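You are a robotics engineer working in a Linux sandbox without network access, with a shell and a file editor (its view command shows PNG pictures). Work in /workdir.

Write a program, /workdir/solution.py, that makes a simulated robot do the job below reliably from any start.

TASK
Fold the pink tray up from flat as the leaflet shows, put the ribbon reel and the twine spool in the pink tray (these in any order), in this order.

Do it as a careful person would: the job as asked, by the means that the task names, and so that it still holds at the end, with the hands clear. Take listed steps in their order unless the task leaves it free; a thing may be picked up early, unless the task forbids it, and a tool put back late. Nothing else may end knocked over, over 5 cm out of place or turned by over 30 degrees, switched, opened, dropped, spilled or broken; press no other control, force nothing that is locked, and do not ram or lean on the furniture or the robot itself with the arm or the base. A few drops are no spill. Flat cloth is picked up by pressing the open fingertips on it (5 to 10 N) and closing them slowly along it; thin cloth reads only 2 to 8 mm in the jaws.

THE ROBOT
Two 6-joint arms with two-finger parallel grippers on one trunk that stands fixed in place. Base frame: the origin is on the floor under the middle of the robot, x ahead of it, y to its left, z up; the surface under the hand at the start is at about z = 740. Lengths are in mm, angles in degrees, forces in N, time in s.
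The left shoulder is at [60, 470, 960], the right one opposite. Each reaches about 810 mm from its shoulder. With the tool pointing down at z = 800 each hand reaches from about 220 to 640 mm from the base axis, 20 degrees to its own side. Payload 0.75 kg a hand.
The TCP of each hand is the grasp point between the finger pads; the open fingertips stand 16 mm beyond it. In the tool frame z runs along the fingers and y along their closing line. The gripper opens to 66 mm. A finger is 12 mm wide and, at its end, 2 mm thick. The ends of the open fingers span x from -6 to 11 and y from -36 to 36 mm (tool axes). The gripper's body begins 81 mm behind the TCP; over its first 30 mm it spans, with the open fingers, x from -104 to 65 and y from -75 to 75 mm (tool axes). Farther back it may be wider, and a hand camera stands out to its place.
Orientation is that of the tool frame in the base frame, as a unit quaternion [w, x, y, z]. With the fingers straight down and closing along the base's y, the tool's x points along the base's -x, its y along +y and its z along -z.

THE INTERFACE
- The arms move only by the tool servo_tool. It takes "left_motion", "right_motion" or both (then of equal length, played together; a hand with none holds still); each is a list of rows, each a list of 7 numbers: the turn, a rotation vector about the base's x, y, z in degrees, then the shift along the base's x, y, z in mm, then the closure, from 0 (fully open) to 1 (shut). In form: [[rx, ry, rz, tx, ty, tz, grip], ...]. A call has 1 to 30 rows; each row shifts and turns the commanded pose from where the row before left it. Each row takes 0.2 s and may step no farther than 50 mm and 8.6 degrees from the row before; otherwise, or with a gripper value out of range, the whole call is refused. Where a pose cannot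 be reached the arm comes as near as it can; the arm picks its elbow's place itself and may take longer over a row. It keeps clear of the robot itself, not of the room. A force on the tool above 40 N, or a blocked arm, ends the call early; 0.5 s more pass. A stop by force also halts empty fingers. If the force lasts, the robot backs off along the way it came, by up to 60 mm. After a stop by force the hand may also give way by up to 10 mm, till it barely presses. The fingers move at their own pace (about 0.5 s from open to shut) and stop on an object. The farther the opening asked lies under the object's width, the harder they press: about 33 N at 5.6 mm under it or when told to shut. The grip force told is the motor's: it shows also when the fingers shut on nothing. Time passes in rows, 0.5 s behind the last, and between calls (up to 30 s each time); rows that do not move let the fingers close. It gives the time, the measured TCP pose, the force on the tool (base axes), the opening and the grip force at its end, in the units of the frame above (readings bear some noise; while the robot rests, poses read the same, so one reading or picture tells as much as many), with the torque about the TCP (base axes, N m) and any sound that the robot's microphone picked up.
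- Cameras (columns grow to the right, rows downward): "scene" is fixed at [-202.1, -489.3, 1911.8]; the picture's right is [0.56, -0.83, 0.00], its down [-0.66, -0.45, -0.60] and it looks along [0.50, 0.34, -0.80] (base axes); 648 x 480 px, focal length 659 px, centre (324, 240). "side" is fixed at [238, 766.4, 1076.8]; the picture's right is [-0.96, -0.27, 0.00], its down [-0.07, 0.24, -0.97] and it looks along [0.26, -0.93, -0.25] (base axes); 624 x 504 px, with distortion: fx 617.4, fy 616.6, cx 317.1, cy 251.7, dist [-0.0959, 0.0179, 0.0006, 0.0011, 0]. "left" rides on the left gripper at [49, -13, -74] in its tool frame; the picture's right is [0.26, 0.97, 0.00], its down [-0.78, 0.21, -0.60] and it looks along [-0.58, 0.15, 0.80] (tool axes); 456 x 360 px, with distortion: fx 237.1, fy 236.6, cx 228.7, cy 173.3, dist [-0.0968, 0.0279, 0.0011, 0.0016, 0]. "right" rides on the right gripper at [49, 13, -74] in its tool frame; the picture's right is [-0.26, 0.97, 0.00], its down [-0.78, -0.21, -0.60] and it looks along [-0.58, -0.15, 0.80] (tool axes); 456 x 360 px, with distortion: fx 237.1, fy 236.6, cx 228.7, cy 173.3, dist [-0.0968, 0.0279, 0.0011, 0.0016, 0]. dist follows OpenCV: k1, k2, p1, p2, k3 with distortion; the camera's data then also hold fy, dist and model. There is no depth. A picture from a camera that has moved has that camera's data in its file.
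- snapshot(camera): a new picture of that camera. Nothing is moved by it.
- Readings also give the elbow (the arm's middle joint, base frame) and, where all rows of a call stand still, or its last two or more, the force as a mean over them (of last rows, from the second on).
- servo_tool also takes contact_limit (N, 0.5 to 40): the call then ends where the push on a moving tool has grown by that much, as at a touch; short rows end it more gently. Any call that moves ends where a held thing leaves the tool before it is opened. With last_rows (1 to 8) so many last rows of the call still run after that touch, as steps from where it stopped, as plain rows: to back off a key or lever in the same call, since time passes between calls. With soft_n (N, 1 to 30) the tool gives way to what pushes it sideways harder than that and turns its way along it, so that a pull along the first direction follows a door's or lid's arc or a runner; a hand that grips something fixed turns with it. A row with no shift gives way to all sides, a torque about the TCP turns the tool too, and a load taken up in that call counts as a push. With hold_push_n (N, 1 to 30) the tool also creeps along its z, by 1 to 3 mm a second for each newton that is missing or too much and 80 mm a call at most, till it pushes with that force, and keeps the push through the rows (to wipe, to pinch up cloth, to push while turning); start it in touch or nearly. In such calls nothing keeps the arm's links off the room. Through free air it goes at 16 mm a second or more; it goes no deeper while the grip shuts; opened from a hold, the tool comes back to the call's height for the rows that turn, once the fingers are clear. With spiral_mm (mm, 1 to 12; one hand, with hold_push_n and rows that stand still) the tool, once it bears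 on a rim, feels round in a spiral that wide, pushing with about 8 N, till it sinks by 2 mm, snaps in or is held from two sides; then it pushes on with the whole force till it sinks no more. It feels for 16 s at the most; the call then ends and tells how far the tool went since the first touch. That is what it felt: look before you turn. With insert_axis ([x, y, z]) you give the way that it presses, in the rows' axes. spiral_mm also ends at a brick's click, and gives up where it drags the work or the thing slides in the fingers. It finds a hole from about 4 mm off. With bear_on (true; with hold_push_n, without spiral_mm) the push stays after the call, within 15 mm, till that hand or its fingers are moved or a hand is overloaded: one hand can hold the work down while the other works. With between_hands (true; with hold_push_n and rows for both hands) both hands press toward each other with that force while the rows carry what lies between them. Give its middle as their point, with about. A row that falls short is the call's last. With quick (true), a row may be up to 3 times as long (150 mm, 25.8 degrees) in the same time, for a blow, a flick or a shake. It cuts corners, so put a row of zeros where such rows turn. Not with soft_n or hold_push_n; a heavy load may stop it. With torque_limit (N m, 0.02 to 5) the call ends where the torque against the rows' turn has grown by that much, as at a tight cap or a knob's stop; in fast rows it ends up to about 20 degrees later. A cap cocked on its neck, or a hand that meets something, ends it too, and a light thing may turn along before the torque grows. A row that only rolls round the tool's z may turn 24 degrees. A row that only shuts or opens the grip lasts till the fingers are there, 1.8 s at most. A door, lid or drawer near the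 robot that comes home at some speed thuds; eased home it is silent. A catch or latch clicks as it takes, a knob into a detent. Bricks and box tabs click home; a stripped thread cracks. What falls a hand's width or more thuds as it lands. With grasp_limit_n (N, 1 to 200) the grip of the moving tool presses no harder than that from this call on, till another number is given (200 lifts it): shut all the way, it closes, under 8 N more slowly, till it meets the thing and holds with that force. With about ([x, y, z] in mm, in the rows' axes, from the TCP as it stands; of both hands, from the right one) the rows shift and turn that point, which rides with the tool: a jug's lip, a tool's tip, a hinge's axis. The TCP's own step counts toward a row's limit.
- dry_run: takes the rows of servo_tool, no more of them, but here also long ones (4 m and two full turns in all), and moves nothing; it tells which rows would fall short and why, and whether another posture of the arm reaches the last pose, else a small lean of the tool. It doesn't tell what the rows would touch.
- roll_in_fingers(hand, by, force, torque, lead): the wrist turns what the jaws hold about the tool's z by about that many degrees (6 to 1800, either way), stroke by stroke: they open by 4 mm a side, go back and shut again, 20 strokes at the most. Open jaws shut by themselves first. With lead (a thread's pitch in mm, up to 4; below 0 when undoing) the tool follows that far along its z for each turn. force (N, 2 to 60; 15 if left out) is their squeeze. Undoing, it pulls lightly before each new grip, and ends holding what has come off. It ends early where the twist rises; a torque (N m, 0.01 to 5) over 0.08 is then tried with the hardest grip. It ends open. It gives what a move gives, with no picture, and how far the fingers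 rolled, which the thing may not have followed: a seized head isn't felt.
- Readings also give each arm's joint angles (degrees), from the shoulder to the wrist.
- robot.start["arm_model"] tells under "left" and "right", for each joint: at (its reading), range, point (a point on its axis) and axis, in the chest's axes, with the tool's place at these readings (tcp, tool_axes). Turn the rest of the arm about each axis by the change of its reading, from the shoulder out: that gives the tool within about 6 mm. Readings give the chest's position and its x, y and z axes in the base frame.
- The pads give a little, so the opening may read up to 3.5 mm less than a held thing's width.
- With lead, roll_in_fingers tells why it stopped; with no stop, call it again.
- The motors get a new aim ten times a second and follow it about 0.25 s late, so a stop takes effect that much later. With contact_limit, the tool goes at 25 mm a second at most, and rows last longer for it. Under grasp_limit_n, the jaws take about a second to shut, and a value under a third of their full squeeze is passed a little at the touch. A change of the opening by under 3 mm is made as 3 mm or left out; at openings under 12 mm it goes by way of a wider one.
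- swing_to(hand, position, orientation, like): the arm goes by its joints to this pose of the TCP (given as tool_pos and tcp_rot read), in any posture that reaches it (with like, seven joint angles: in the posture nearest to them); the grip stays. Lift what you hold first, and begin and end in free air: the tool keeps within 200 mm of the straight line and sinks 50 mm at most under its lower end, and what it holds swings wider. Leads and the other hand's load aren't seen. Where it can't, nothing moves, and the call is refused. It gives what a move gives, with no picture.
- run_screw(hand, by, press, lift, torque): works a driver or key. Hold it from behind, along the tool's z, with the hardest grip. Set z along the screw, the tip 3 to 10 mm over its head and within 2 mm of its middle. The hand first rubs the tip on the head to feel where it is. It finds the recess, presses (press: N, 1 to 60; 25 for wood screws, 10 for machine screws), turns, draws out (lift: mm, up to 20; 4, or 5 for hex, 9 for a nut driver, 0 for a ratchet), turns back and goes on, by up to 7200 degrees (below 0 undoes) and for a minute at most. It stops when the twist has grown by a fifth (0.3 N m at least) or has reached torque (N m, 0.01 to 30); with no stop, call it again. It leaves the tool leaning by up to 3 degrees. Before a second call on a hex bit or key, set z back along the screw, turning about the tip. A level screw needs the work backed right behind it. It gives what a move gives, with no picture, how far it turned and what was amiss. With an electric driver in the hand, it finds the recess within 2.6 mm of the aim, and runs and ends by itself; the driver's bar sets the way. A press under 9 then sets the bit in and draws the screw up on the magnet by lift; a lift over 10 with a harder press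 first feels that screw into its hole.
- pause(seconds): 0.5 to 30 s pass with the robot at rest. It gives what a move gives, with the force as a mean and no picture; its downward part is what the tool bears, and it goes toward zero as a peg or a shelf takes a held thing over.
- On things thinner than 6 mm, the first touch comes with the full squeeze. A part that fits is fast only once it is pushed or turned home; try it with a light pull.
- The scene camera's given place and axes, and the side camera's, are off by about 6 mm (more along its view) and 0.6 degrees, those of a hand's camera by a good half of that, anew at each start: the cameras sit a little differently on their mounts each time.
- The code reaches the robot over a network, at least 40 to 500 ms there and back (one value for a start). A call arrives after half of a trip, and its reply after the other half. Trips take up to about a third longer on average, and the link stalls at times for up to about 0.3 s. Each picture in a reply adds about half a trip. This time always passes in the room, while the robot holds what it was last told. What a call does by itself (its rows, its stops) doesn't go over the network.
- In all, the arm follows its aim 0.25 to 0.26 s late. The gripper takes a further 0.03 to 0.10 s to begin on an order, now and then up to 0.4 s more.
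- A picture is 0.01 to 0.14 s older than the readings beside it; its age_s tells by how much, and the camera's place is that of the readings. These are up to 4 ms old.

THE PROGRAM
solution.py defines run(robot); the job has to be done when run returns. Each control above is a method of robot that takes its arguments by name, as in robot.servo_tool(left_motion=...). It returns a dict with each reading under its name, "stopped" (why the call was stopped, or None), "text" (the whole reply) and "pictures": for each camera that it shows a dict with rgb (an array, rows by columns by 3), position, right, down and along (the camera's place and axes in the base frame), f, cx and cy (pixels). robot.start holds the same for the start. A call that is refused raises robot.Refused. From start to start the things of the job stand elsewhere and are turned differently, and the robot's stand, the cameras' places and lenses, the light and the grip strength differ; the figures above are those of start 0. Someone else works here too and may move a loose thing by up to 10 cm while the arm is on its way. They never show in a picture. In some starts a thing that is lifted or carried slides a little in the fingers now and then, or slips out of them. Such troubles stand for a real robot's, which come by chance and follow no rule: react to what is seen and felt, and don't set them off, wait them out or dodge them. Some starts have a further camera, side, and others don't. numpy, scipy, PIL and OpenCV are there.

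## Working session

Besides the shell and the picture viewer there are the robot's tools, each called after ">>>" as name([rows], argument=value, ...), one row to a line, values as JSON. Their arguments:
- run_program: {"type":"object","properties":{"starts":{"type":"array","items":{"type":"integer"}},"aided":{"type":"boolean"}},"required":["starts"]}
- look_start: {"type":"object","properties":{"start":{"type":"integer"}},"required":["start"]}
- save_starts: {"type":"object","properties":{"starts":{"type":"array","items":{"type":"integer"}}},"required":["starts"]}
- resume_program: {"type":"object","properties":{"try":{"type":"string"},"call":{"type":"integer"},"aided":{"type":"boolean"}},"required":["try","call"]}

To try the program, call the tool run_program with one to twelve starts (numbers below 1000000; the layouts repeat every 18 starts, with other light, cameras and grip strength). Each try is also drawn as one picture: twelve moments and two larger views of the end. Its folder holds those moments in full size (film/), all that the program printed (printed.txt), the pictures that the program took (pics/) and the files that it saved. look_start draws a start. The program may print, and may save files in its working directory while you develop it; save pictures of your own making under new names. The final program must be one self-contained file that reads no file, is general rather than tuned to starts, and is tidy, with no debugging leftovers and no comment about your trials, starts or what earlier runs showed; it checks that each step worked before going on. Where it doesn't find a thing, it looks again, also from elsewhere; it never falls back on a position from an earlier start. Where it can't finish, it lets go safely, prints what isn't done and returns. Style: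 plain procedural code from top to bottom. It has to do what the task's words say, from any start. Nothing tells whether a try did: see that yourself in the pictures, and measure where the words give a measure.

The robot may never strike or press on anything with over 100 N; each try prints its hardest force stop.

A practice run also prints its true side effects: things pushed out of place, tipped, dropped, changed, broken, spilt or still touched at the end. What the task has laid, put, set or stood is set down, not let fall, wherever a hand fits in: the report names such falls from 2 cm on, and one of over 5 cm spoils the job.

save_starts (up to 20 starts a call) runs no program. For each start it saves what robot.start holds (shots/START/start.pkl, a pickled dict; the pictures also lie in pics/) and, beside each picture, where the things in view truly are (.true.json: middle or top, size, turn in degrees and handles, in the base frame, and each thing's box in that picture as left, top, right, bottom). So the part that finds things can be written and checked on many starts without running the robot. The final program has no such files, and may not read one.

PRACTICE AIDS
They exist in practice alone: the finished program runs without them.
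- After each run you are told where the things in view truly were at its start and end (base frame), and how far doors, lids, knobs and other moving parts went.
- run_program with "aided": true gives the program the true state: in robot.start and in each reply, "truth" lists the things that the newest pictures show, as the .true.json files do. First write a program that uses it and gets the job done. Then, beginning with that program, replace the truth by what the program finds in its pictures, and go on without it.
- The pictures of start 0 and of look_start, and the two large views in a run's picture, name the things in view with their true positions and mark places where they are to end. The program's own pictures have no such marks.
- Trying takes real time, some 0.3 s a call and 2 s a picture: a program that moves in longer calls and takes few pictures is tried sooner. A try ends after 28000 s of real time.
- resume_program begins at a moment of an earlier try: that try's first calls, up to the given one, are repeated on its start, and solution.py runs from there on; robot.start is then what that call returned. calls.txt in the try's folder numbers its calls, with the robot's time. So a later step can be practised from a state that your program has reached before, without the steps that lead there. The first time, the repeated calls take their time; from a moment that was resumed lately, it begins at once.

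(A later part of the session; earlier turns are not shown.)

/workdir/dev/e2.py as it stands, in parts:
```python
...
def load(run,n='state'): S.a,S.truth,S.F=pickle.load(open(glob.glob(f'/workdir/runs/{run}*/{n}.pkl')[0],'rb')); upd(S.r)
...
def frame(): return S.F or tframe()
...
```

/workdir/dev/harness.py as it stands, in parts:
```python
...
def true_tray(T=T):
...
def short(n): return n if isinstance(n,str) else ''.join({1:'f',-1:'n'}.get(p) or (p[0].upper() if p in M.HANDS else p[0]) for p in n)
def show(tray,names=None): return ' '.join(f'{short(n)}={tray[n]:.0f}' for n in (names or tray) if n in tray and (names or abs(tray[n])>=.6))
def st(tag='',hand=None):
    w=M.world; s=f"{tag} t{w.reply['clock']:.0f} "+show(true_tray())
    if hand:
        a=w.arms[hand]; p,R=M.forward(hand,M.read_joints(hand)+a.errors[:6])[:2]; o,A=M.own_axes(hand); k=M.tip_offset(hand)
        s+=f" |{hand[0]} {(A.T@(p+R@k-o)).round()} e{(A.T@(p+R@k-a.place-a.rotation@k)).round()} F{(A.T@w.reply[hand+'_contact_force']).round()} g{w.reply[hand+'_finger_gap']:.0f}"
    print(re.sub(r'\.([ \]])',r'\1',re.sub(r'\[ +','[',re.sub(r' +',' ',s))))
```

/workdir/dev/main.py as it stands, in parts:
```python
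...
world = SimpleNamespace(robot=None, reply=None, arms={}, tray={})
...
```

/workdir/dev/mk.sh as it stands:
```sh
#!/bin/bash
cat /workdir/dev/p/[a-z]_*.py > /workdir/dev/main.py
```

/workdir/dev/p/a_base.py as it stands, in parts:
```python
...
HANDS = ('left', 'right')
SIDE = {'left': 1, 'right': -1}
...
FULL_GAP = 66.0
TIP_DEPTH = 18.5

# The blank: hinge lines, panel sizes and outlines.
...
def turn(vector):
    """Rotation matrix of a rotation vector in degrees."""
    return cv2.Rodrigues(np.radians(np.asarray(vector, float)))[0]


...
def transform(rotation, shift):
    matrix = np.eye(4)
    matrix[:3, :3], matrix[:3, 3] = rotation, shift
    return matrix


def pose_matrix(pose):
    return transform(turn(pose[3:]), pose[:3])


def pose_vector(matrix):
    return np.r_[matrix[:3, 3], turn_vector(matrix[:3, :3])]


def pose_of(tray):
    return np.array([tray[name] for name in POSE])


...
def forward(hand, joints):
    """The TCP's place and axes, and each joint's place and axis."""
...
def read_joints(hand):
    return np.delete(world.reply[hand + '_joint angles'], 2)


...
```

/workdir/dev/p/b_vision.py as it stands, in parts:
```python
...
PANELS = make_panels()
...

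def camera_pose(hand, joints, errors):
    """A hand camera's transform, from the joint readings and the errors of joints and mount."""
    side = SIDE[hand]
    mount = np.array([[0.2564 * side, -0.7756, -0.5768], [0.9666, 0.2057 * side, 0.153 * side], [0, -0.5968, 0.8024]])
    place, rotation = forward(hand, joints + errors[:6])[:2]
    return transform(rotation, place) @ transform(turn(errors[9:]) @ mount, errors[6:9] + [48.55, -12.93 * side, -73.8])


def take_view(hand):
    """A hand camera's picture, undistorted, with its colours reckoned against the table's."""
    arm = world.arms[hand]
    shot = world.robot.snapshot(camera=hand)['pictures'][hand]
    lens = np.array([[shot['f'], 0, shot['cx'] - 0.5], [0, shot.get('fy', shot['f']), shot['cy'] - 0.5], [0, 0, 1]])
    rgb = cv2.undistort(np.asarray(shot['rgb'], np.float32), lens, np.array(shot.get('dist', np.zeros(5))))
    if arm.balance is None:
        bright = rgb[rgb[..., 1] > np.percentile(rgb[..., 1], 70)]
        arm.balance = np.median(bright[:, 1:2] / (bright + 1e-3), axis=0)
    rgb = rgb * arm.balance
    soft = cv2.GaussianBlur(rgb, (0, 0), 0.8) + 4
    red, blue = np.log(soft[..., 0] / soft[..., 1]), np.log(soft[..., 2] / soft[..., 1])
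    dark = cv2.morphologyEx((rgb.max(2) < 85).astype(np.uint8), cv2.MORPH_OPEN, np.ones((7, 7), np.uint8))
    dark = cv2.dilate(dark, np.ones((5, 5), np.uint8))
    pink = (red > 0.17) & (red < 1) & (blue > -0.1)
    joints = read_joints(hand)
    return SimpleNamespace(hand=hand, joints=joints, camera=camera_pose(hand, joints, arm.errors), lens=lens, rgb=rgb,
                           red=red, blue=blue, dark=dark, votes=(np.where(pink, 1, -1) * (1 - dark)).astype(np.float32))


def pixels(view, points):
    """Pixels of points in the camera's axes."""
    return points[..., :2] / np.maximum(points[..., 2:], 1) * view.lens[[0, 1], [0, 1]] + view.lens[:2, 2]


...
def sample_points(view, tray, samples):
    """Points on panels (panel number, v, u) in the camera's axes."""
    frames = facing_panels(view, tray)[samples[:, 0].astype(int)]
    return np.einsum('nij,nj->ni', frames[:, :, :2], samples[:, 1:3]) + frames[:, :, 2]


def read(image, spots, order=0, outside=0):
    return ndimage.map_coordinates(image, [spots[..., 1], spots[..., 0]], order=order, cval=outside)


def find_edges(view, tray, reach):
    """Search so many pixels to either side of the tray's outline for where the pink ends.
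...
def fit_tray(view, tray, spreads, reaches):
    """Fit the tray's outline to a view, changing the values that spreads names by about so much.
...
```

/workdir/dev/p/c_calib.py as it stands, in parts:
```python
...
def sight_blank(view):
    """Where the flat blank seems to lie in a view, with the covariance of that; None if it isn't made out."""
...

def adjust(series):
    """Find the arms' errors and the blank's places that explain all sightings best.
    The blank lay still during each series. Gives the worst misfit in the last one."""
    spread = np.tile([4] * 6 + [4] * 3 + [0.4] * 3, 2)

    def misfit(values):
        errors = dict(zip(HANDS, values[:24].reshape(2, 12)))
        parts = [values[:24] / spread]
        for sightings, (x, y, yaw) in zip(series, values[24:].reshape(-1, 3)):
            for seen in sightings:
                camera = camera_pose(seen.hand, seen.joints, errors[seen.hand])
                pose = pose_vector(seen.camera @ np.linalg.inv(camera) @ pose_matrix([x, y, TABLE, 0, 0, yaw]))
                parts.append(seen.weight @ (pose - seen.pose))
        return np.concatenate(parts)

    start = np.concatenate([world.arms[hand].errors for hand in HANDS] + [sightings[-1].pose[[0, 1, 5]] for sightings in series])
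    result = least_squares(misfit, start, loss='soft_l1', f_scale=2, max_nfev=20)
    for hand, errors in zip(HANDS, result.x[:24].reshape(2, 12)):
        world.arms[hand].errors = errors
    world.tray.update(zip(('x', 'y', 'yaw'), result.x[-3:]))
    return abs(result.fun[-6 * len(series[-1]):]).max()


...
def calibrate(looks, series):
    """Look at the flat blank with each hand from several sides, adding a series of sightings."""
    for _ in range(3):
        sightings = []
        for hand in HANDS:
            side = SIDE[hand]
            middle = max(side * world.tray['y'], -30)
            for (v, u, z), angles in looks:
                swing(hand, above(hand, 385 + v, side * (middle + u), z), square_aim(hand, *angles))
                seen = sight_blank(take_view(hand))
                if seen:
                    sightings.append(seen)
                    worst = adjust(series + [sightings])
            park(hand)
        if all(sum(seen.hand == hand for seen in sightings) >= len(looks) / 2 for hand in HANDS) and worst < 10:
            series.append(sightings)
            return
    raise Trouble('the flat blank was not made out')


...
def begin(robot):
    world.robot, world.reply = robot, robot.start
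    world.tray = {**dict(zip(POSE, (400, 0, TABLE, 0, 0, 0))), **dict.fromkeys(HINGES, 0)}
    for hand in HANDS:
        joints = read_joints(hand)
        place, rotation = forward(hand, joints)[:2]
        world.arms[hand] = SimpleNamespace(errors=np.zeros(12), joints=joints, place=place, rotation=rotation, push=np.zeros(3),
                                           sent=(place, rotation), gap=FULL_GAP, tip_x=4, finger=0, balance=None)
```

>>> run_program(starts=[9,16,1,4], aided=true)

```text
start 9: the program ran to its end; ended at 109 s after 68 calls; force stops 0; side effects: none; picture: runs/042_start9/film.png
truly, at the start (base frame, mm): pink tray middle [352.0, 71.0, 741.0], turned -97.0 degrees; ribbon reel middle [463.0, 372.0, 750.0], turned -128.0 degrees; pink tray inside top [356.0, 70.0, 743.0], turned -97.0 degrees; twine spool middle [458.0, -329.0, 755.0], turned 75.0 degrees; pink tray right inner wall middle [326.0, -129.0, 741.0], turned to 0.0 degrees (shut 90.0, open 0.0); pink tray right wall top middle [330.0, -97.0, 741.0], turned to 0.0 degrees (shut 90.0, open 0.0); pink tray right outer wall middle [334.0, -65.0, 741.0], turned to 0.0 degrees (shut 90.0, open 0.0); pink tray right back ear middle [428.0, -75.0, 741.0], turned to 0.0 degrees (shut 90.0, open 0.0); pink tray right front ear middle [241.0, -50.0, 741.0], turned to 0.0 degrees (shut 90.0, open 0.0); pink tray left outer wall middle [370.0, 207.0, 741.0], turned to 0.0 degrees (shut 90.0, open 0.0); pink tray left front ear middle [276.0, 217.0, 741.0], turned to 0.0 degrees (shut 90.0, open 0.0); pink tray front wall middle [257.0, 83.0, 741.0], turned to 0.0 degrees (shut 90.0, open 0.0); pink tray back wall middle [447.0, 59.0, 741.0], turned to 0.0 degrees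 (shut 90.0, open 0.0); pink tray left wall top middle [374.0, 239.0, 741.0], turned to 0.0 degrees (shut 90.0, open 0.0); pink tray left inner wall middle [378.0, 271.0, 741.0], turned to 0.0 degrees (shut 90.0, open 0.0); pink tray left back ear middle [463.0, 192.0, 741.0], turned to 0.0 degrees (shut 90.0, open 0.0)
truly, at the end (base frame, mm): pink tray middle [347.0, 10.0, 742.0], turned -92.0 degrees; ribbon reel middle [463.0, 372.0, 750.0], turned -128.0 degrees; pink tray inside top [351.0, 10.0, 743.0], turned -92.0 degrees; twine spool middle [458.0, -329.0, 755.0], turned 75.0 degrees; pink tray left inner wall middle [354.0, 212.0, 742.0], turned to 0.0 degrees (shut 90.0, open 0.0); pink tray right inner wall middle [340.0, -192.0, 742.0], turned to -0.0 degrees (shut 90.0, open 0.0); pink tray left wall top middle [353.0, 180.0, 742.0], turned to 0.1 degrees (shut 90.0, open 0.0); foam sticker f middle [540.0, -473.0, 754.0], turned -90.0 degrees; pink tray right wall top middle [341.0, -160.0, 742.0], turned to 0.1 degrees (shut 90.0, open 0.0); pink tray left outer wall middle [352.0, 147.0, 741.0], turned to -0.0 degrees (shut 90.0, open 0.0); pink tray left back ear middle [446.0, 141.0, 742.0], turned to 0.0 degrees (shut 90.0, open 0.0); pink tray right back ear middle [437.0, -128.0, 742.0], turned to 0.0 degrees (shut 90.0, open 0.0); pink tray right outer wall middle [342.0, -127.0, 742.0], turned to -0.0 degrees (shut 90.0, open 0.0); red foam heart middle [537.0, -539.0, 754.0], turned -90.0 degrees; pink tray left front ear middle [258.0, 148.0, 742.0], turned to 0.0 degrees (shut 90.0, open 0.0); foam sticker p middle [618.0, -473.0, 754.0], turned -90.0 degrees
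truly, parts that move: pink tray right inner wall turns from 90 (shut) to 0 (open) degrees: 0 at the start, 0 to 0 on the way, -0 at the end; pink tray right wall top turns from 90 (shut) to 0 (open) degrees: 0 at the start, 0 to 0.1 on the way, 0.1 at the end; pink tray right outer wall turns from 90 (shut) to 0 (open) degrees: 0 at the start, 0 to 0 on the way, -0 at the end; pink tray right back ear turns from 90 (shut) to 0 (open) degrees: 0 at the start, 0 to 0 on the way, 0 at the end; pink tray right front ear turns from 90 (shut) to 0 (open) degrees: 0 at the start, 0 to 0 on the way, 0 at the end; pink tray left outer wall turns from 90 (shut) to 0 (open) degrees: 0 at the start, 0 to 0 on the way, -0 at the end; pink tray left front ear turns from 90 (shut) to 0 (open) degrees: 0 at the start, 0 to 0 on the way, 0 at the end; pink tray front wall turns from 90 (shut) to 0 (open) degrees: 0 at the start, 0 to 0 on the way, 0 at the end
8 [356.2  72.1 740.    0.    0.   -8. ] x=352 y=71 yaw=-7 
 [ 1.6  0.4 -0.4 -3.  -2.3 -1.7 -4.5  2.2  1.8  0.1 -0.1  0. ] [-2.3 -0.6 -0.2  6.1  1.1 -1.6  4.9 -2.  -2.5 -0.1 -0.1  0. ]
MARK cal1 t27.6 real28
dragged t43 x=347 y=10 yaw=-2
MARK drag t43.1 real45
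18 1.1851424971062048 [354.   10.5 740.    0.    0.   -2.8] x=347 y=10 yaw=-2 
 [ 1.5  0.1 -0.3 -3.1 -2.5 -2.1 -6.6  2.4  3.8  0.2  0.1  0. ] [-2.6 -0.3 -0.5  6.1  1.2 -1.7  4.4 -1.8 -2.5 -0.1 -0.   0. ]
MARK cal2 t108.7 real122

start 16: the program ran to its end; ended at 100 s after 68 calls; force stops 0; side effects: none; picture: runs/042_start16/film.png
truly, at the start (base frame, mm): pink tray middle [433.0, -200.0, 741.0], turned -64.0 degrees; ribbon reel middle [430.0, 251.0, 750.0], turned -81.0 degrees; pink tray inside top [436.0, -199.0, 743.0], turned -64.0 degrees; twine spool middle [428.0, -477.0, 755.0], turned 102.0 degrees; pink tray right front ear middle [407.0, -363.0, 741.0], turned to 0.0 degrees (shut 90.0, open 0.0); pink tray left inner wall middle [345.0, -19.0, 741.0], turned to 0.0 degrees (shut 90.0, open 0.0); pink tray left wall top middle [359.0, -47.0, 741.0], turned to 0.0 degrees (shut 90.0, open 0.0); pink tray left outer wall middle [373.0, -76.0, 741.0], turned to 0.0 degrees (shut 90.0, open 0.0); pink tray right wall top middle [507.0, -353.0, 741.0], turned to 0.0 degrees (shut 90.0, open 0.0); pink tray right outer wall middle [493.0, -324.0, 741.0], turned to 0.0 degrees (shut 90.0, open 0.0); pink tray right inner wall middle [521.0, -382.0, 741.0], turned to 0.0 degrees (shut 90.0, open 0.0); pink tray left front ear middle [289.0, -120.0, 741.0], turned to 0.0 degrees (shut 90.0, open 0.0); pink tray front wall middle [347.0, -242.0, 741.0], turned to 0.0 degrees (shut 90.0, open 0.0); pink tray left back ear middle [459.0, -38.0, 741.0], turned to 0.0 degrees (shut 90.0, open 0.0); pink tray right back ear middle [576.0, -281.0, 741.0], turned to 0.0 degrees (shut 90.0, open 0.0); foam sticker f middle [540.0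, -623.0, 754.0], turned -90.0 degrees
truly, at the end (base frame, mm): pink tray middle [388.0, -29.0, 742.0], turned -84.0 degrees; ribbon reel middle [430.0, 251.0, 750.0], turned -81.0 degrees; pink tray inside top [391.0, -28.0, 743.0], turned -84.0 degrees; twine spool middle [428.0, -477.0, 755.0], turned 102.0 degrees; pink tray right inner wall middle [410.0, -229.0, 742.0], turned to 0.0 degrees (shut 90.0, open 0.0); pink tray right wall top middle [406.0, -197.0, 742.0], turned to 0.1 degrees (shut 90.0, open 0.0); pink tray left inner wall middle [365.0, 172.0, 742.0], turned to 0.1 degrees (shut 90.0, open 0.0); pink tray right outer wall middle [403.0, -165.0, 741.0], turned to -0.0 degrees (shut 90.0, open 0.0); pink tray right front ear middle [309.0, -173.0, 742.0], turned to 0.0 degrees (shut 90.0, open 0.0); pink tray left wall top middle [369.0, 140.0, 742.0], turned to -0.1 degrees (shut 90.0, open 0.0); pink tray right back ear middle [496.0, -152.0, 742.0], turned to 0.0 degrees (shut 90.0, open 0.0); pink tray left back ear middle [466.0, 116.0, 742.0], turned to 0.0 degrees (shut 90.0, open 0.0); pink tray left outer wall middle [372.0, 108.0, 742.0], turned to 0.0 degrees (shut 90.0, open 0.0); card tray leaflet middle [696.0, -200.0, 873.0], turned -88.0 degrees; pink tray left front ear middle [279.0, 95.0, 742.0], turned to 0.0 degrees (shut 90.0, open 0.0); foam sticker f middle [540.0, -623.0, 754.0], turned -90.0 degrees
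truly, parts that move: pink tray right front ear turns from 90 (shut) to 0 (open) degrees: 0 at the start, 0 to 0 on the way, 0 at the end; pink tray left inner wall turns from 90 (shut) to 0 (open) degrees: 0 at the start, 0 to 0.1 on the way, 0.1 at the end; pink tray left wall top turns from 90 (shut) to 0 (open) degrees: 0 at the start, -0.1 to 0 on the way, -0.1 at the end; pink tray left outer wall turns from 90 (shut) to 0 (open) degrees: 0 at the start, 0 to 0 on the way, 0 at the end; pink tray right wall top turns from 90 (shut) to 0 (open) degrees: 0 at the start, 0 to 0.1 on the way, 0.1 at the end; pink tray right outer wall turns from 90 (shut) to 0 (open) degrees: 0 at the start, 0 to 0 on the way, -0 at the end; pink tray right inner wall turns from 90 (shut) to 0 (open) degrees: 0 at the start, 0 to 0 on the way, 0 at the end; pink tray left front ear turns from 90 (shut) to 0 (open) degrees: 0 at the start, 0 to 0 on the way, 0 at the end
8 [ 431.  -197.7  740.     0.     0.    26.3] x=433 y=-200 yaw=26 
 [-1.   0.2 -0.2  1.2  2.7  1.3 -2.3 -0.4  3.  -0.1 -0.1 -0. ] [ 0.6 -0.2  0.3 -0.6 -0.6 -3.1 -1.2  0.5 -0.1 -0.1 -0.1 -0. ]
MARK cal1 t23.6 real24
dragged t41 x=388 y=-29 yaw=6
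MARK drag t40.8 real45
18 0.779236349163759 [384.8 -25.9 740.    0.    0.    6.9] x=388 y=-29 yaw=6 
 [-1.2 -0.1  0.2  1.3  2.4  1.2 -3.3  0.4  5.3 -0.  -0.  -0. ] [ 0.6  0.   0.1 -0.6 -0.6 -3.  -1.3  0.3  0.1 -0.2 -0.1 -0. ]
MARK cal2 t100.0 real115

start 1: the program ran to its end; ended at 96 s after 68 calls; force stops 0; side effects: none; picture: runs/042_start1/film.png
truly, at the start (base frame, mm): pink tray middle [480.0, -112.0, 741.0], turned -97.0 degrees; ribbon reel middle [473.0, 233.0, 750.0], turned -115.0 degrees; pink tray inside top [484.0, -112.0, 743.0], turned -97.0 degrees; twine spool middle [505.0, -408.0, 755.0], turned 74.0 degrees; pink tray left front ear middle [403.0, 33.0, 741.0], turned to 0.0 degrees (shut 90.0, open 0.0); pink tray left wall top middle [501.0, 57.0, 741.0], turned to 0.0 degrees (shut 90.0, open 0.0); pink tray left inner wall middle [505.0, 88.0, 741.0], turned to 0.0 degrees (shut 90.0, open 0.0); pink tray left outer wall middle [497.0, 25.0, 741.0], turned to 0.0 degrees (shut 90.0, open 0.0); pink tray front wall middle [385.0, -100.0, 741.0], turned to 0.0 degrees (shut 90.0, open 0.0); pink tray right front ear middle [370.0, -234.0, 741.0], turned to 0.0 degrees (shut 90.0, open 0.0); pink tray right inner wall middle [456.0, -312.0, 741.0], turned to 0.0 degrees (shut 90.0, open 0.0); pink tray right wall top middle [459.0, -280.0, 741.0], turned to 0.0 degrees (shut 90.0, open 0.0); pink tray right outer wall middle [463.0, -248.0, 741.0], turned to 0.0 degrees (shut 90.0, open 0.0); pink tray right back ear middle [557.0, -257.0, 741.0], turned to 0.0 degrees (shut 90.0, open 0.0); pink tray left back ear middle [591.0, 10.0, 741.0], turned to 0.0 degrees (shut 90.0, open 0.0); pink tray back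 wall middle [575.0, -124.0, 741.0], turned to 0.0 degrees (shut 90.0, open 0.0)
truly, at the end (base frame, mm): pink tray middle [431.0, -25.0, 741.0], turned -98.0 degrees; ribbon reel middle [473.0, 233.0, 750.0], turned -115.0 degrees; pink tray inside top [435.0, -25.0, 743.0], turned -98.0 degrees; twine spool middle [505.0, -408.0, 755.0], turned 74.0 degrees; pink tray right inner wall middle [403.0, -225.0, 742.0], turned to -0.0 degrees (shut 90.0, open 0.0); pink tray right wall top middle [408.0, -193.0, 742.0], turned to 0.1 degrees (shut 90.0, open 0.0); pink tray left inner wall middle [459.0, 175.0, 742.0], turned to 0.1 degrees (shut 90.0, open 0.0); pink tray right outer wall middle [412.0, -161.0, 741.0], turned to -0.0 degrees (shut 90.0, open 0.0); pink tray right back ear middle [506.0, -171.0, 742.0], turned to 0.0 degrees (shut 90.0, open 0.0); pink tray left wall top middle [455.0, 143.0, 742.0], turned to -0.0 degrees (shut 90.0, open 0.0); pink tray right front ear middle [319.0, -145.0, 742.0], turned to 0.0 degrees (shut 90.0, open 0.0); pink tray left front ear middle [356.0, 121.0, 742.0], turned to 0.0 degrees (shut 90.0, open 0.0); pink tray left outer wall middle [450.0, 111.0, 742.0], turned to 0.0 degrees (shut 90.0, open 0.0); pink tray left back ear middle [543.0, 96.0, 742.0], turned to 0.0 degrees (shut 90.0, open 0.0); foam sticker f middle [590.0, -573.0, 754.0], turned -90.0 degrees; pink tray back wall middle [526.0, -38.0, 742.0], turned to 0.0 degrees (shut 90.0, open 0.0)
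truly, parts that move: pink tray left front ear turns from 90 (shut) to 0 (open) degrees: 0 at the start, 0 to 0 on the way, 0 at the end; pink tray left wall top turns from 90 (shut) to 0 (open) degrees: 0 at the start, 0 to 0 on the way, -0 at the end; pink tray left inner wall turns from 90 (shut) to 0 (open) degrees: 0 at the start, 0 to 0.1 on the way, 0.1 at the end; pink tray left outer wall turns from 90 (shut) to 0 (open) degrees: 0 at the start, 0 to 0 on the way, 0 at the end; pink tray front wall turns from 90 (shut) to 0 (open) degrees: 0 at the start, 0 to 0 on the way, 0 at the end; pink tray right front ear turns from 90 (shut) to 0 (open) degrees: 0 at the start, 0 to 0 on the way, 0 at the end; pink tray right inner wall turns from 90 (shut) to 0 (open) degrees: 0 at the start, 0 to 0 on the way, -0 at the end; pink tray right wall top turns from 90 (shut) to 0 (open) degrees: 0 at the start, 0 to 0.1 on the way, 0.1 at the end
8 [ 481.7 -112.4  740.     0.     0.    -6.7] x=480 y=-112 yaw=-7 
 [-1.1  0.6 -0.9  1.9  2.2 -1.9 -1.3  2.1  0.8 -0.1 -0.1  0. ] [-0.4  0.2 -0.1  0.7 -0.3  5.3 -3.2 -2.5  1.2  0.4 -0.2  0.1]
MARK cal1 t22.9 real24
dragged t38 x=431 y=-25 yaw=-8
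MARK drag t38.1 real40
18 1.3891135472754328 [430.4 -22.5 740.    0.    0.   -7.3] x=431 y=-25 yaw=-8 
 [-1.2 -0.   0.   1.9  2.  -1.9 -0.9  2.1  2.4 -0.2 -0.2  0. ] [-0.   0.1 -0.   0.7 -0.4  5.5 -4.1 -1.8  2.1  0.5 -0.1  0.1]
MARK cal2 t96.1 real111

start 4: the program crashed; ended at 38 s after 27 calls; force stops 0; side effects: none; picture: runs/042_start4/film.png
truly, at the start (base frame, mm): pink tray middle [318.0, -91.0, 741.0], turned -68.0 degrees; ribbon reel middle [405.0, 260.0, 750.0], turned -64.0 degrees; pink tray inside top [322.0, -90.0, 743.0], turned -68.0 degrees; twine spool middle [386.0, -366.0, 755.0], turned 95.0 degrees; pink tray left back ear middle [355.0, 69.0, 741.0], turned to 0.0 degrees (shut 90.0, open 0.0); pink tray left outer wall middle [267.0, 36.0, 741.0], turned to 0.0 degrees (shut 90.0, open 0.0); pink tray left wall top middle [255.0, 66.0, 741.0], turned to 0.0 degrees (shut 90.0, open 0.0); pink tray back wall middle [407.0, -56.0, 741.0], turned to 0.0 degrees (shut 90.0, open 0.0); pink tray left inner wall middle [243.0, 96.0, 741.0], turned to 0.0 degrees (shut 90.0, open 0.0); pink tray left front ear middle [180.0, -2.0, 741.0], turned to 0.0 degrees (shut 90.0, open 0.0); pink tray right wall top middle [381.0, -249.0, 741.0], turned to 0.0 degrees (shut 90.0, open 0.0); pink tray right inner wall middle [393.0, -279.0, 741.0], turned to 0.0 degrees (shut 90.0, open 0.0); pink tray right outer wall middle [369.0, -219.0, 741.0], turned to 0.0 degrees (shut 90.0, open 0.0); pink tray front wall middle [229.0, -127.0, 741.0], turned to 0.0 degrees (shut 90.0, open 0.0); pink tray right front ear middle [281.0, -252.0, 741.0], turned to 0.0 degrees (shut 90.0, open 0.0); pink tray right back ear middle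 [456.0, -181.0, 741.0], turned to 0.0 degrees (shut 90.0, open 0.0)
truly, at the end (base frame, mm): pink tray middle [318.0, -91.0, 741.0], turned -68.0 degrees; ribbon reel middle [405.0, 260.0, 750.0], turned -64.0 degrees; pink tray inside top [322.0, -90.0, 743.0], turned -68.0 degrees; twine spool middle [386.0, -366.0, 755.0], turned 95.0 degrees; pink tray right wall top middle [381.0, -249.0, 741.0], turned to 0.0 degrees (shut 90.0, open 0.0); pink tray right outer wall middle [369.0, -219.0, 741.0], turned to 0.0 degrees (shut 90.0, open 0.0); pink tray left outer wall middle [267.0, 36.0, 741.0], turned to 0.0 degrees (shut 90.0, open 0.0); pink tray left wall top middle [255.0, 66.0, 741.0], turned to 0.0 degrees (shut 90.0, open 0.0); pink tray right inner wall middle [393.0, -279.0, 741.0], turned to 0.0 degrees (shut 90.0, open 0.0); pink tray left inner wall middle [243.0, 96.0, 741.0], turned to 0.0 degrees (shut 90.0, open 0.0); pink tray right front ear middle [281.0, -252.0, 741.0], turned to 0.0 degrees (shut 90.0, open 0.0); pink tray left front ear middle [180.0, -2.0, 741.0], turned to 0.0 degrees (shut 90.0, open 0.0); pink tray right back ear middle [456.0, -181.0, 741.0], turned to 0.0 degrees (shut 90.0, open 0.0); pink tray left back ear middle [355.0, 69.0, 741.0], turned to 0.0 degrees (shut 90.0, open 0.0); pink tray front wall middle [229.0, -127.0, 741.0], turned to 0.0 degrees (shut 90.0, open 0.0); pink tray back wall middle [407.0, -56.0, 741.0], turned to 0.0 degrees (shut 90.0, open 0.0)
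truly, parts that move: pink tray left back ear turns from 90 (shut) to 0 (open) degrees: 0 at the start, 0 to 0 on the way, 0 at the end; pink tray left outer wall turns from 90 (shut) to 0 (open) degrees: 0 at the start, 0 to 0 on the way, 0 at the end; pink tray left wall top turns from 90 (shut) to 0 (open) degrees: 0 at the start, 0 to 0 on the way, 0 at the end; pink tray back wall turns from 90 (shut) to 0 (open) degrees: 0 at the start, 0 to 0 on the way, 0 at the end; pink tray left inner wall turns from 90 (shut) to 0 (open) degrees: 0 at the start, 0 to 0 on the way, 0 at the end; pink tray left front ear turns from 90 (shut) to 0 (open) degrees: 0 at the start, 0 to 0 on the way, 0 at the end; pink tray right wall top turns from 90 (shut) to 0 (open) degrees: 0 at the start, 0 to 0 on the way, 0 at the end; pink tray right inner wall turns from 90 (shut) to 0 (open) degrees: 0 at the start, 0 to 0 on the way, 0 at the end
8 [320.6 -87.3 740.    0.    0.   22.5] x=318 y=-91 yaw=22 
 [-0.1 -0.3  0.4 -1.5  0.1  0.5 -3.   1.8  1.5  0.1 -0.  -0. ] [ 0.3 -0.  -0.3  1.1 -1.7  6.1  4.4 -1.2  1.2  0.1  0.1  0.1]
MARK cal1 t28.9 real28
Traceback (most recent call last):
  File "solution.py", line 7, in run
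    M.drag_tray(np.clip(w.tray['x']-10,335,385),0); st('dragged'); mark('drag')
    ~~~~~~~~~~~^^^^^^^^^^^^^^^^^^^^^^^^^^^^^^^^^^^
  File "/workdir/dev/main.py", line 542, in drag_tray
    move_both({hand: [{'at': (0, 150, 15)}] for hand in HANDS})
    ~~~~~~~~~^^^^^^^^^^^^^^^^^^^^^^^^^^^^^^^^^^^^^^^^^^^^^^^^^^
  File "/workdir/dev/main.py", line 238, in move_both
    raise Trouble(world.reply['stopped'] or 'a move fell short')
main.Trouble: a move fell short
```

```bash
cd /workdir; cat > dev/rep.py <<'E'
import sys; sys.path.insert(0,'/workdir/dev')
from harness import *
run,t0,t1=sys.argv[1],float(sys.argv[2]),float(sys.argv[3])
f=open(glob.glob(f'/workdir/runs/{run}/replies.pkl')[0],'rb')
while True:
    try: name,r,t,arms,tray=pickle.load(f)
    except EOFError: break
    if not t0<=r['clock']<=t1: continue
    s=f"{name[:5]} {r['clock']:.1f} {show(true_tray(t))}"
    for h in sys.argv[4:] or M.HANDS:
        a=arms[h]; p,R=M.forward(h,np.delete(r[h+'_joint angles'],2)+a.errors[:6])[:2]; k=[a.tip_x,a.finger*(a.gap/2+1),18.5]
        s+=f" |{h[0]} {(p+R@k-[0,0,740]).round()} e{(p+R@k-a.place-a.rotation@k).round()} F{np.round(r[h+'_contact_force'])} g{r[h+'_finger_gap']:.0f}"
    print(re.sub(r'\.([ \]])',r'\1',re.sub(r'\[ +','[',re.sub(r' +',' ',s))),*[l for l in r['text'].split('\n') if re.search('short|reach|stopped|heard',l)])
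E
python3 dev/rep.py 042_start1 28 39; python3 dev/rep.py 042_start16 28 41;  python3 dev/rep.py 042_start9 32 44; python3 dev/rep.py 042_start4 35 44
```

```text
swing 28.8 x=480 y=-112 yaw=-7 |l [499 33 111] e[0 -4 1] F[-3 2 2] g0 |r [464 -260 110] e[74 80 -130] F[1 2 4] g0
servo 30.2 x=480 y=-112 yaw=-7 |l [498 35 15] e[-1 -2 -0] F[-1 1 3] g0 |r [463 -262 14] e[-1 -0 -1] F[2 1 3] g0
servo 31.6 x=480 y=-112 yaw=-7 |l [496 37 0] e[-3 0 -3] F[3 -4 5] g0 |r [462 -262 2] e[-2 -0 -1] F[-2 -0 3] g0
servo 35.7 x=433 y=-27 yaw=-7 |l [382 151 -1] e[-3 1 -4] F[5 -6 -4] g0 |r [393 -159 2] e[8 -9 -1] F[-2 -8 11] g0
servo 38.1 x=431 y=-25 yaw=-8 |l [385 230 171] e[0 0 1] F[6 -5 -2] g66 |r [386 -229 170] e[1 1 0] F[6 5 0] g66
swing 30.2 x=433 y=-200 yaw=26 |l [362 -66 110] e[-3 -3 0] F[-4 8 1] g0 |r [498 -331 109] e[108 9 -131] F[-8 -0 1] g0
servo 31.6 x=433 y=-200 yaw=26 |l [363 -64 14] e[-1 -1 -1] F[0 -1 3] g0 |r [498 -332 15] e[0 1 -0] F[1 1 3] g0
servo 33.0 x=433 y=-200 yaw=26 |l [364 -64 3] e[-1 -0 0] F[2 -4 6] g0 |r [498 -332 3] e[1 0 0] F[1 -0 5] g0
servo 38.4 x=388 y=-30 yaw=7 |l [380 145 2] e[-5 -5 -1] F[2 -6 1] g0 |r [392 -157 3] e[7 -7 0] F[-3 -7 8] g0
servo 40.8 x=388 y=-29 yaw=6 |l [384 229 170] e[-1 -1 -0] F[5 -4 -1] g66 |r [388 -228 169] e[3 2 -1] F[6 4 -1] g66
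servo 32.4 x=352 y=71 yaw=-7 |l [378 221 109] e[1 0 -1] F[1 -1 4] g0 |r [389 -341 241] e[-1 -1 1] F[-2 -1 -1] g0
swing 34.4 x=352 y=71 yaw=-7 |l [377 220 109] e[-0 -0 -1] F[1 -1 3] g0 |r [335 -76 109] e[-55 264 -131] F[1 -1 3] g0
servo 35.9 x=352 y=71 yaw=-7 |l [375 222 14] e[-2 1 -1] F[1 -1 4] g0 |r [335 -77 15] e[0 -1 0] F[1 2 3] g0
servo 37.5 x=353 y=72 yaw=-7 |l [378 221 3] e[1 0 0] F[0 -1 5] g0 |r [337 -75 6] e[2 1 3] F[1 2 5] g0
servo 40.6 x=348 y=12 yaw=-2 |l [357 160 2] e[11 10 -1] F[-1 8 11] g0 |r [342 -146 5] e[-4 4 2] F[2 5 4] g0
servo 43.1 x=347 y=10 yaw=-2 |l [347 230 170] e[1 -0 0] F[5 -4 -1] g66 |r [347 -229 171] e[1 1 1] F[5 4 -2] g66
swing 36.1 x=318 y=-91 yaw=22 |l [263 52 109] e[-0 1 -1] F[-1 -1 3] g0 |r [379 -226 110] e[-11 114 -130] F[1 -0 2] g0
servo 37.8 x=318 y=-91 yaw=22 |l [262 50 21] e[-1 -1 6] F[0 -2 2] g0 |r [377 -228 13] e[-1 -2 -2] F[2 0 3] g0 left hand out of reach, approached as far as the arm can: row 4 (row 4: the arm would meet the robot's body; short by 8.0 mm and 0.0 degrees)
```

```bash
cd /workdir; cat > tmp/t2.py <<'E'
import sys; sys.path.insert(0,'/workdir/dev')
from harness import *
import cv2
rows=[]
for s in (9,16,1):
    fs=sorted(glob.glob(f'runs/042_start{s}/v*.pkl')); arms=pickle.load(open(fs[-1],'rb'))['arms']; ims=[]
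    for h in M.HANDS:
        d=[x for x in (pickle.load(open(f,'rb')) for f in fs[:2]) if x['cam']==h][0]
        class RB:
            def snapshot(s,camera): return {'pictures':{h:d['pic']}}
        M.world.robot=RB(); M.world.reply=d['reply']; M.world.arms=arms; v=M.take_view(h)
        p,R=M.forward(h,v.joints+arms[h].errors[:6])[:2]
        for sg in (1,-1):
            pts=np.array([[x,sg*y,18.5] for x in (-1,9) for y in (33,35)])@R.T+p
            out=[]
            for e,col in ((arms[h].errors,(0,255,0)),(np.r_[arms[h].errors[:6],np.zeros(6)],(0,0,255))):
                C=np.linalg.inv(M.camera_pose(h,v.joints,e)); out.append((M.pixels(v,pts@C[:3,:3].T+C[:3,3]),col))
            c=out[0][0].mean(0).astype(int); k=6
            im=cv2.resize(v.rgb[c[1]-28:c[1]+28,c[0]-30:c[0]+30,::-1].clip(0,255).astype(np.uint8),None,fx=k,fy=k,interpolation=cv2.INTER_CUBIC)
            for P,col in out:
                for a in P: cv2.circle(im,tuple(((a-c+[30.5,28.5])*k).astype(int)),3,col,-1)
            ims.append(im)
    rows.append(np.hstack(ims))
cv2.imwrite('tmp/a.png',np.vstack(rows))
E
python3 tmp/t2.py
```

```text
(no output)
```

View /workdir/tmp/a.png

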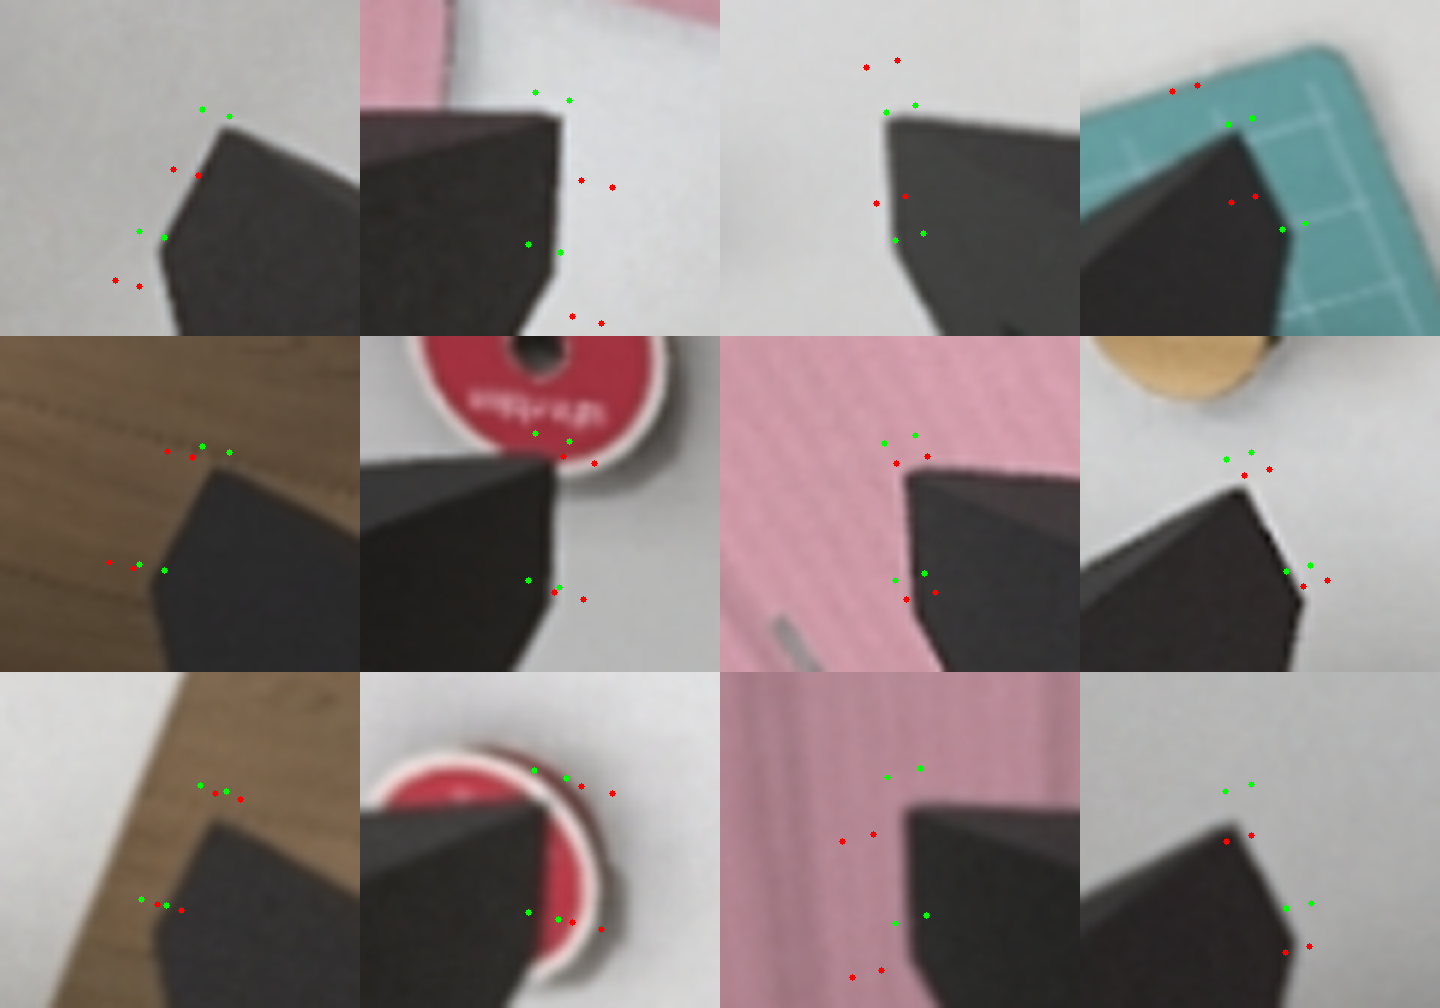

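```bash
cd /workdir; python3 - <<'E'
s=open('dev/p/c_calib.py').read()
s=s.replace('''def adjust(series):''','''def corner_pixels(view, errors):
    """Where the two open fingertips' corners show in a view, given the errors of the camera's mount."""
    into_camera = np.linalg.inv(camera_mount(view.hand, errors))
    return pixels(view, np.array([[*FINGER_CORNER * [1, side, 1], 1] for side in (1, -1)]) @ into_camera[:3].T)


def sight_fingertips(view):
    """Note the fingertips' corners in the brightest of all the hand's views so far: only the fingers stay dark."""
    arm = world.arms[view.hand]
    arm.brightest = np.maximum(arm.brightest, view.rgb.mean(2))
    corners = []
    for side, expected in zip((1, -1), corner_pixels(view, np.zeros(12))):
        column, line = expected.round().astype(int) - 28
        patch = cv2.resize(arm.brightest[line:line + 56, column:column + 56], None, fx=4, fy=4, interpolation=cv2.INTER_CUBIC)
        dark, bright = np.percentile(patch, [3, 60])
        lines, columns = np.nonzero(patch < (dark + bright) / 2)
        apex = np.argmin(0.55 * side * columns + 0.83 * lines)
        corners.append([column + (columns[apex] - 1.5) / 4, line + (lines[apex] - 1.5) / 4])
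    arm.fingertips = SimpleNamespace(hand=view.hand, lens=view.lens, corners=np.array(corners))


def adjust(series):''')
s=s.replace('''        parts = [values[:24] / spread]
''','''        parts = [values[:24] / spread]
        for hand in HANDS:
            tips = world.arms[hand].fingertips
            if tips:
                parts.append((corner_pixels(tips, errors[hand]) - tips.corners).ravel() / 0.7)
''')
s=s.replace('''                seen = sight_blank(take_view(hand))
''','''                view = take_view(hand)
                sight_fingertips(view)
                seen = sight_blank(view)
''')
s=s.replace("finger=0, balance=None)","finger=0, balance=None,\n                                           brightest=0, fingertips=None)")
open('dev/p/c_calib.py','w').write(s)
s=open('dev/p/b_vision.py').read()
a=s.index("def camera_pose"); b=s.index("def take_view")
s=s[:a]+'''def camera_mount(hand, errors):
    """A hand camera's transform in the tool frame. An arm's errors are six of its joint readings,
    and three each of its camera's place and turn."""
    side = SIDE[hand]
    axes = np.array([[0.2564 * side, -0.7756, -0.5768], [0.9666, 0.2057 * side, 0.153 * side], [0, -0.5968, 0.8024]])
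    return transform(turn(errors[9:]) @ axes, errors[6:9] + [48.55, -12.93 * side, -73.8])


def camera_pose(hand, joints, errors):
    place, rotation = forward(hand, joints + errors[:6])[:2]
    return transform(rotation, place) @ camera_mount(hand, errors)


'''+s[b:]
open('dev/p/b_vision.py','w').write(s)
s=open('dev/p/a_base.py').read()
s=s.replace("TIP_DEPTH = 18.5\n","TIP_DEPTH = 16.5\nFINGER_CORNER = np.array([8.0, 33.3, 16.0])\n")
open('dev/p/a_base.py','w').write(s)
E
dev/mk.sh
cat > dev/offline.py <<'E'
import sys; sys.path.insert(0,'/workdir/dev')
from harness import *
import cv2
def loadview(f,arms=None):
    d=pickle.load(open(f,'rb')); h=d['cam']
    class RB:
        def snapshot(s,camera): return {'pictures':{h:d['pic']}}
    M.world.robot=RB(); M.world.reply=d['reply']; M.world.arms=arms or d['arms']; M.world.tray=d['tray']
    return M.take_view(h),d
def draw(v,tray,k=1.5):
    im=cv2.resize(v.rgb[...,::-1].clip(0,255).astype(np.uint8),None,fx=k,fy=k,interpolation=cv2.INTER_CUBIC)
    P=M.sample_points(v,tray,M.RIMS)
    for a in M.pixels(v,P[P[:,2]>25]):
        if abs(a).max()<3000: cv2.circle(im,tuple(((a+.5)*k).astype(int)),1,(255,0,0),-1)
    for a in M.find_edges(v,tray,3)[1]: cv2.circle(im,tuple(((a+.5)*k).astype(int)),1,(0,255,0),-1)
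    return im
def sheet(ims,cols,f='/workdir/tmp/a.png'):
    ims=list(ims)
    while len(ims)%cols: ims.append(ims[0]*0)
    cv2.imwrite(f,np.vstack([np.hstack(ims[i:i+cols]) for i in range(0,len(ims),cols)]))
E
cat > tmp/t3.py <<'E'
import sys; sys.path.insert(0,'/workdir/dev')
from offline import *
np.set_printoptions(precision=2)
C=[];E=[]
for s in (9,16,1):
    fs=sorted(glob.glob(f'runs/042_start{s}/v*.pkl')); arms=pickle.load(open(fs[-1],'rb'))['arms']; series=pickle.load(open(f'runs/042_start{s}/series.pkl','rb'))
    for a in arms.values(): a.brightest=0; a.fingertips=None
    M.world.arms=arms; M.world.tray={}; M.adjust(series); free={h:arms[h].errors.copy() for h in arms}
    hist={h:[] for h in arms}
    for i,f in enumerate(fs[2:]):
        v,d=loadview(f,arms); M.sight_fingertips(v); hist[v.hand].append(arms[v.hand].fingertips.corners.ravel())
        if i>=8:
            t,_,m=M.fit_tray(v,d['tray'],M.LOOSE,(20,12,6,4,3)); sm,sp,n,_=M.find_edges(v,t,3); P=M.sample_points(v,t,sm)
            E.append(np.c_[sm,((sp-M.pixels(v,P))*n).sum(1)*P[:,2]/237])
    for h in arms:
        tips=arms[h].fingertips; print(s,h,(tips.corners-M.corner_pixels(tips,free[h])).ravel(),'sd',np.std(hist[h],0))
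    M.adjust(series)
    for h in arms: print('   ',free[h],'\n   ',arms[h].errors)
    for k in series[-1:]:
        t=M.world.tray
        R=[M.pose_vector(x.camera@np.linalg.inv(M.camera_pose(x.hand,x.joints,arms[x.hand].errors))@M.pose_matrix([t['x'],t['y'],740,0,0,t['yaw']]))-x.pose for x in k]; print('  rms',np.sqrt(np.mean(np.square(R),0)),M.pose_of(t),show(true_tray(d['truth'])))
E=np.vstack(E); E[:,1:3]=abs(E[:,1:3]); key={}
for e in E: key.setdefault((short(M.PANELS[int(e[0])].name).strip('LRfn') or 'x',round(e[1]/25)*25,round(e[2]/30)*30,round(abs(e[3]))),[]).append(e[5])
print([(k,round(float(np.median(v)),1)) for k,v in sorted(key.items()) if len(v)>40])
E
python3 tmp/t3.py
```

```text
9 left [ 2.13 -1.68  1.33 -1.5 ] sd [0.09 0.09 0.07 0.  ]
9 right [-1.25 -2.8  -0.67 -1.63] sd [0.15 0.   0.11 0.11]
    [ 1.45  0.09 -0.27 -3.15 -2.47 -2.07 -6.61  2.44  3.82  0.18  0.1   0.01] 
    [ 1.4   0.05 -0.2  -3.12 -2.52 -1.97 -7.39  1.95  3.72  0.1   0.19  0.1 ]
    [-2.6  -0.3  -0.54  6.07  1.18 -1.68  4.41 -1.76 -2.46 -0.14 -0.02  0.01] 
    [-2.64 -0.19 -0.6   6.09  1.16 -1.98  3.64 -1.33 -3.29 -0.11  0.06  0.23]
  rms [0.63 0.46 0.48 0.22 0.24 0.14] [354.28  10.54 740.     0.     0.    -2.73] x=347 y=10 yaw=-2
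16 left [ 0.72 -1.45  0.35 -1.55] sd [9.52 2.48 0.   0.  ]
16 right [ 1.67 -0.11  0.03  0.85] sd [0.   0.   2.72 4.62]
    [-1.16 -0.07  0.18  1.3   2.42  1.23 -3.28  0.38  5.33 -0.03 -0.01 -0.01] 
    [-1.2  -0.05  0.17  1.32  2.4   1.23 -3.84  0.32  5.05 -0.04  0.05  0.02]
    [ 0.6   0.04  0.14 -0.61 -0.61 -3.   -1.32  0.28  0.06 -0.16 -0.06 -0.03] 
    [ 0.57 -0.05  0.16 -0.62 -0.62 -3.15 -1.46 -0.07  0.78 -0.22 -0.05  0.06]
  rms [0.39 0.43 0.45 0.1  0.12 0.07] [385.22 -25.94 740.     0.     0.     6.96] x=388 y=-29 yaw=6
1 left [ 0.84  1.45 -0.75 -0.32] sd [7.22 4.15 0.16 0.16]
1 right [ 0.87  0.4  -1.49  1.68] sd [0. 0. 0. 0.]
    [-1.18 -0.04  0.01  1.88  1.95 -1.88 -0.91  2.13  2.44 -0.17 -0.22  0.  ] 
    [-1.21 -0.23  0.17  1.87  1.89 -2.19 -1.23  1.95  3.37 -0.15 -0.18 -0.27]
    [-0.02  0.05 -0.    0.7  -0.44  5.55 -4.09 -1.79  2.13  0.47 -0.11  0.05] 
    [-0.02 -0.17  0.14  0.69 -0.48  5.4  -4.35 -1.6   3.4   0.47 -0.07  0.2 ]
  rms [0.4  0.56 0.63 0.13 0.18 0.07] [430.48 -22.39 740.     0.     0.    -7.34] x=431 y=-25 yaw=-8
[(('base', 25, 90, 0), 0.0), (('base', 25, 90, 1), -0.0), (('base', 50, 90, 0), 0.0), (('base', 50, 90, 1), -0.0), (('e', 75, 120, 1), -0.2), (('e', 75, 150, 1), 0.0), (('e', 75, 180, 0), -0.0), (('e', 100, 150, 1), -0.0), (('e', 100, 180, 0), 0.0), (('e', 125, 120, 1), 0.0), (('e', 125, 150, 1), -0.0), (('i', 0, 240, 0), 0.1), (('i', 25, 240, 0), 0.0), (('i', 50, 210, 1), 0.0), (('i', 50, 240, 0), 0.1), (('i', 50, 240, 1), -0.1), (('i', 75, 180, 1), -0.1), (('i', 75, 210, 1), -0.0), (('o', 75, 120, 1), 0.2), (('o', 75, 150, 1), 0.2), (('o', 75, 180, 0), 0.8), (('t', 75, 180, 1), -0.1), (('w', 125, 0, 1), 0.0), (('w', 125, 30, 1), -0.0), (('w', 125, 60, 1), -0.0), (('w', 125, 90, 1), -0.1)]
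```

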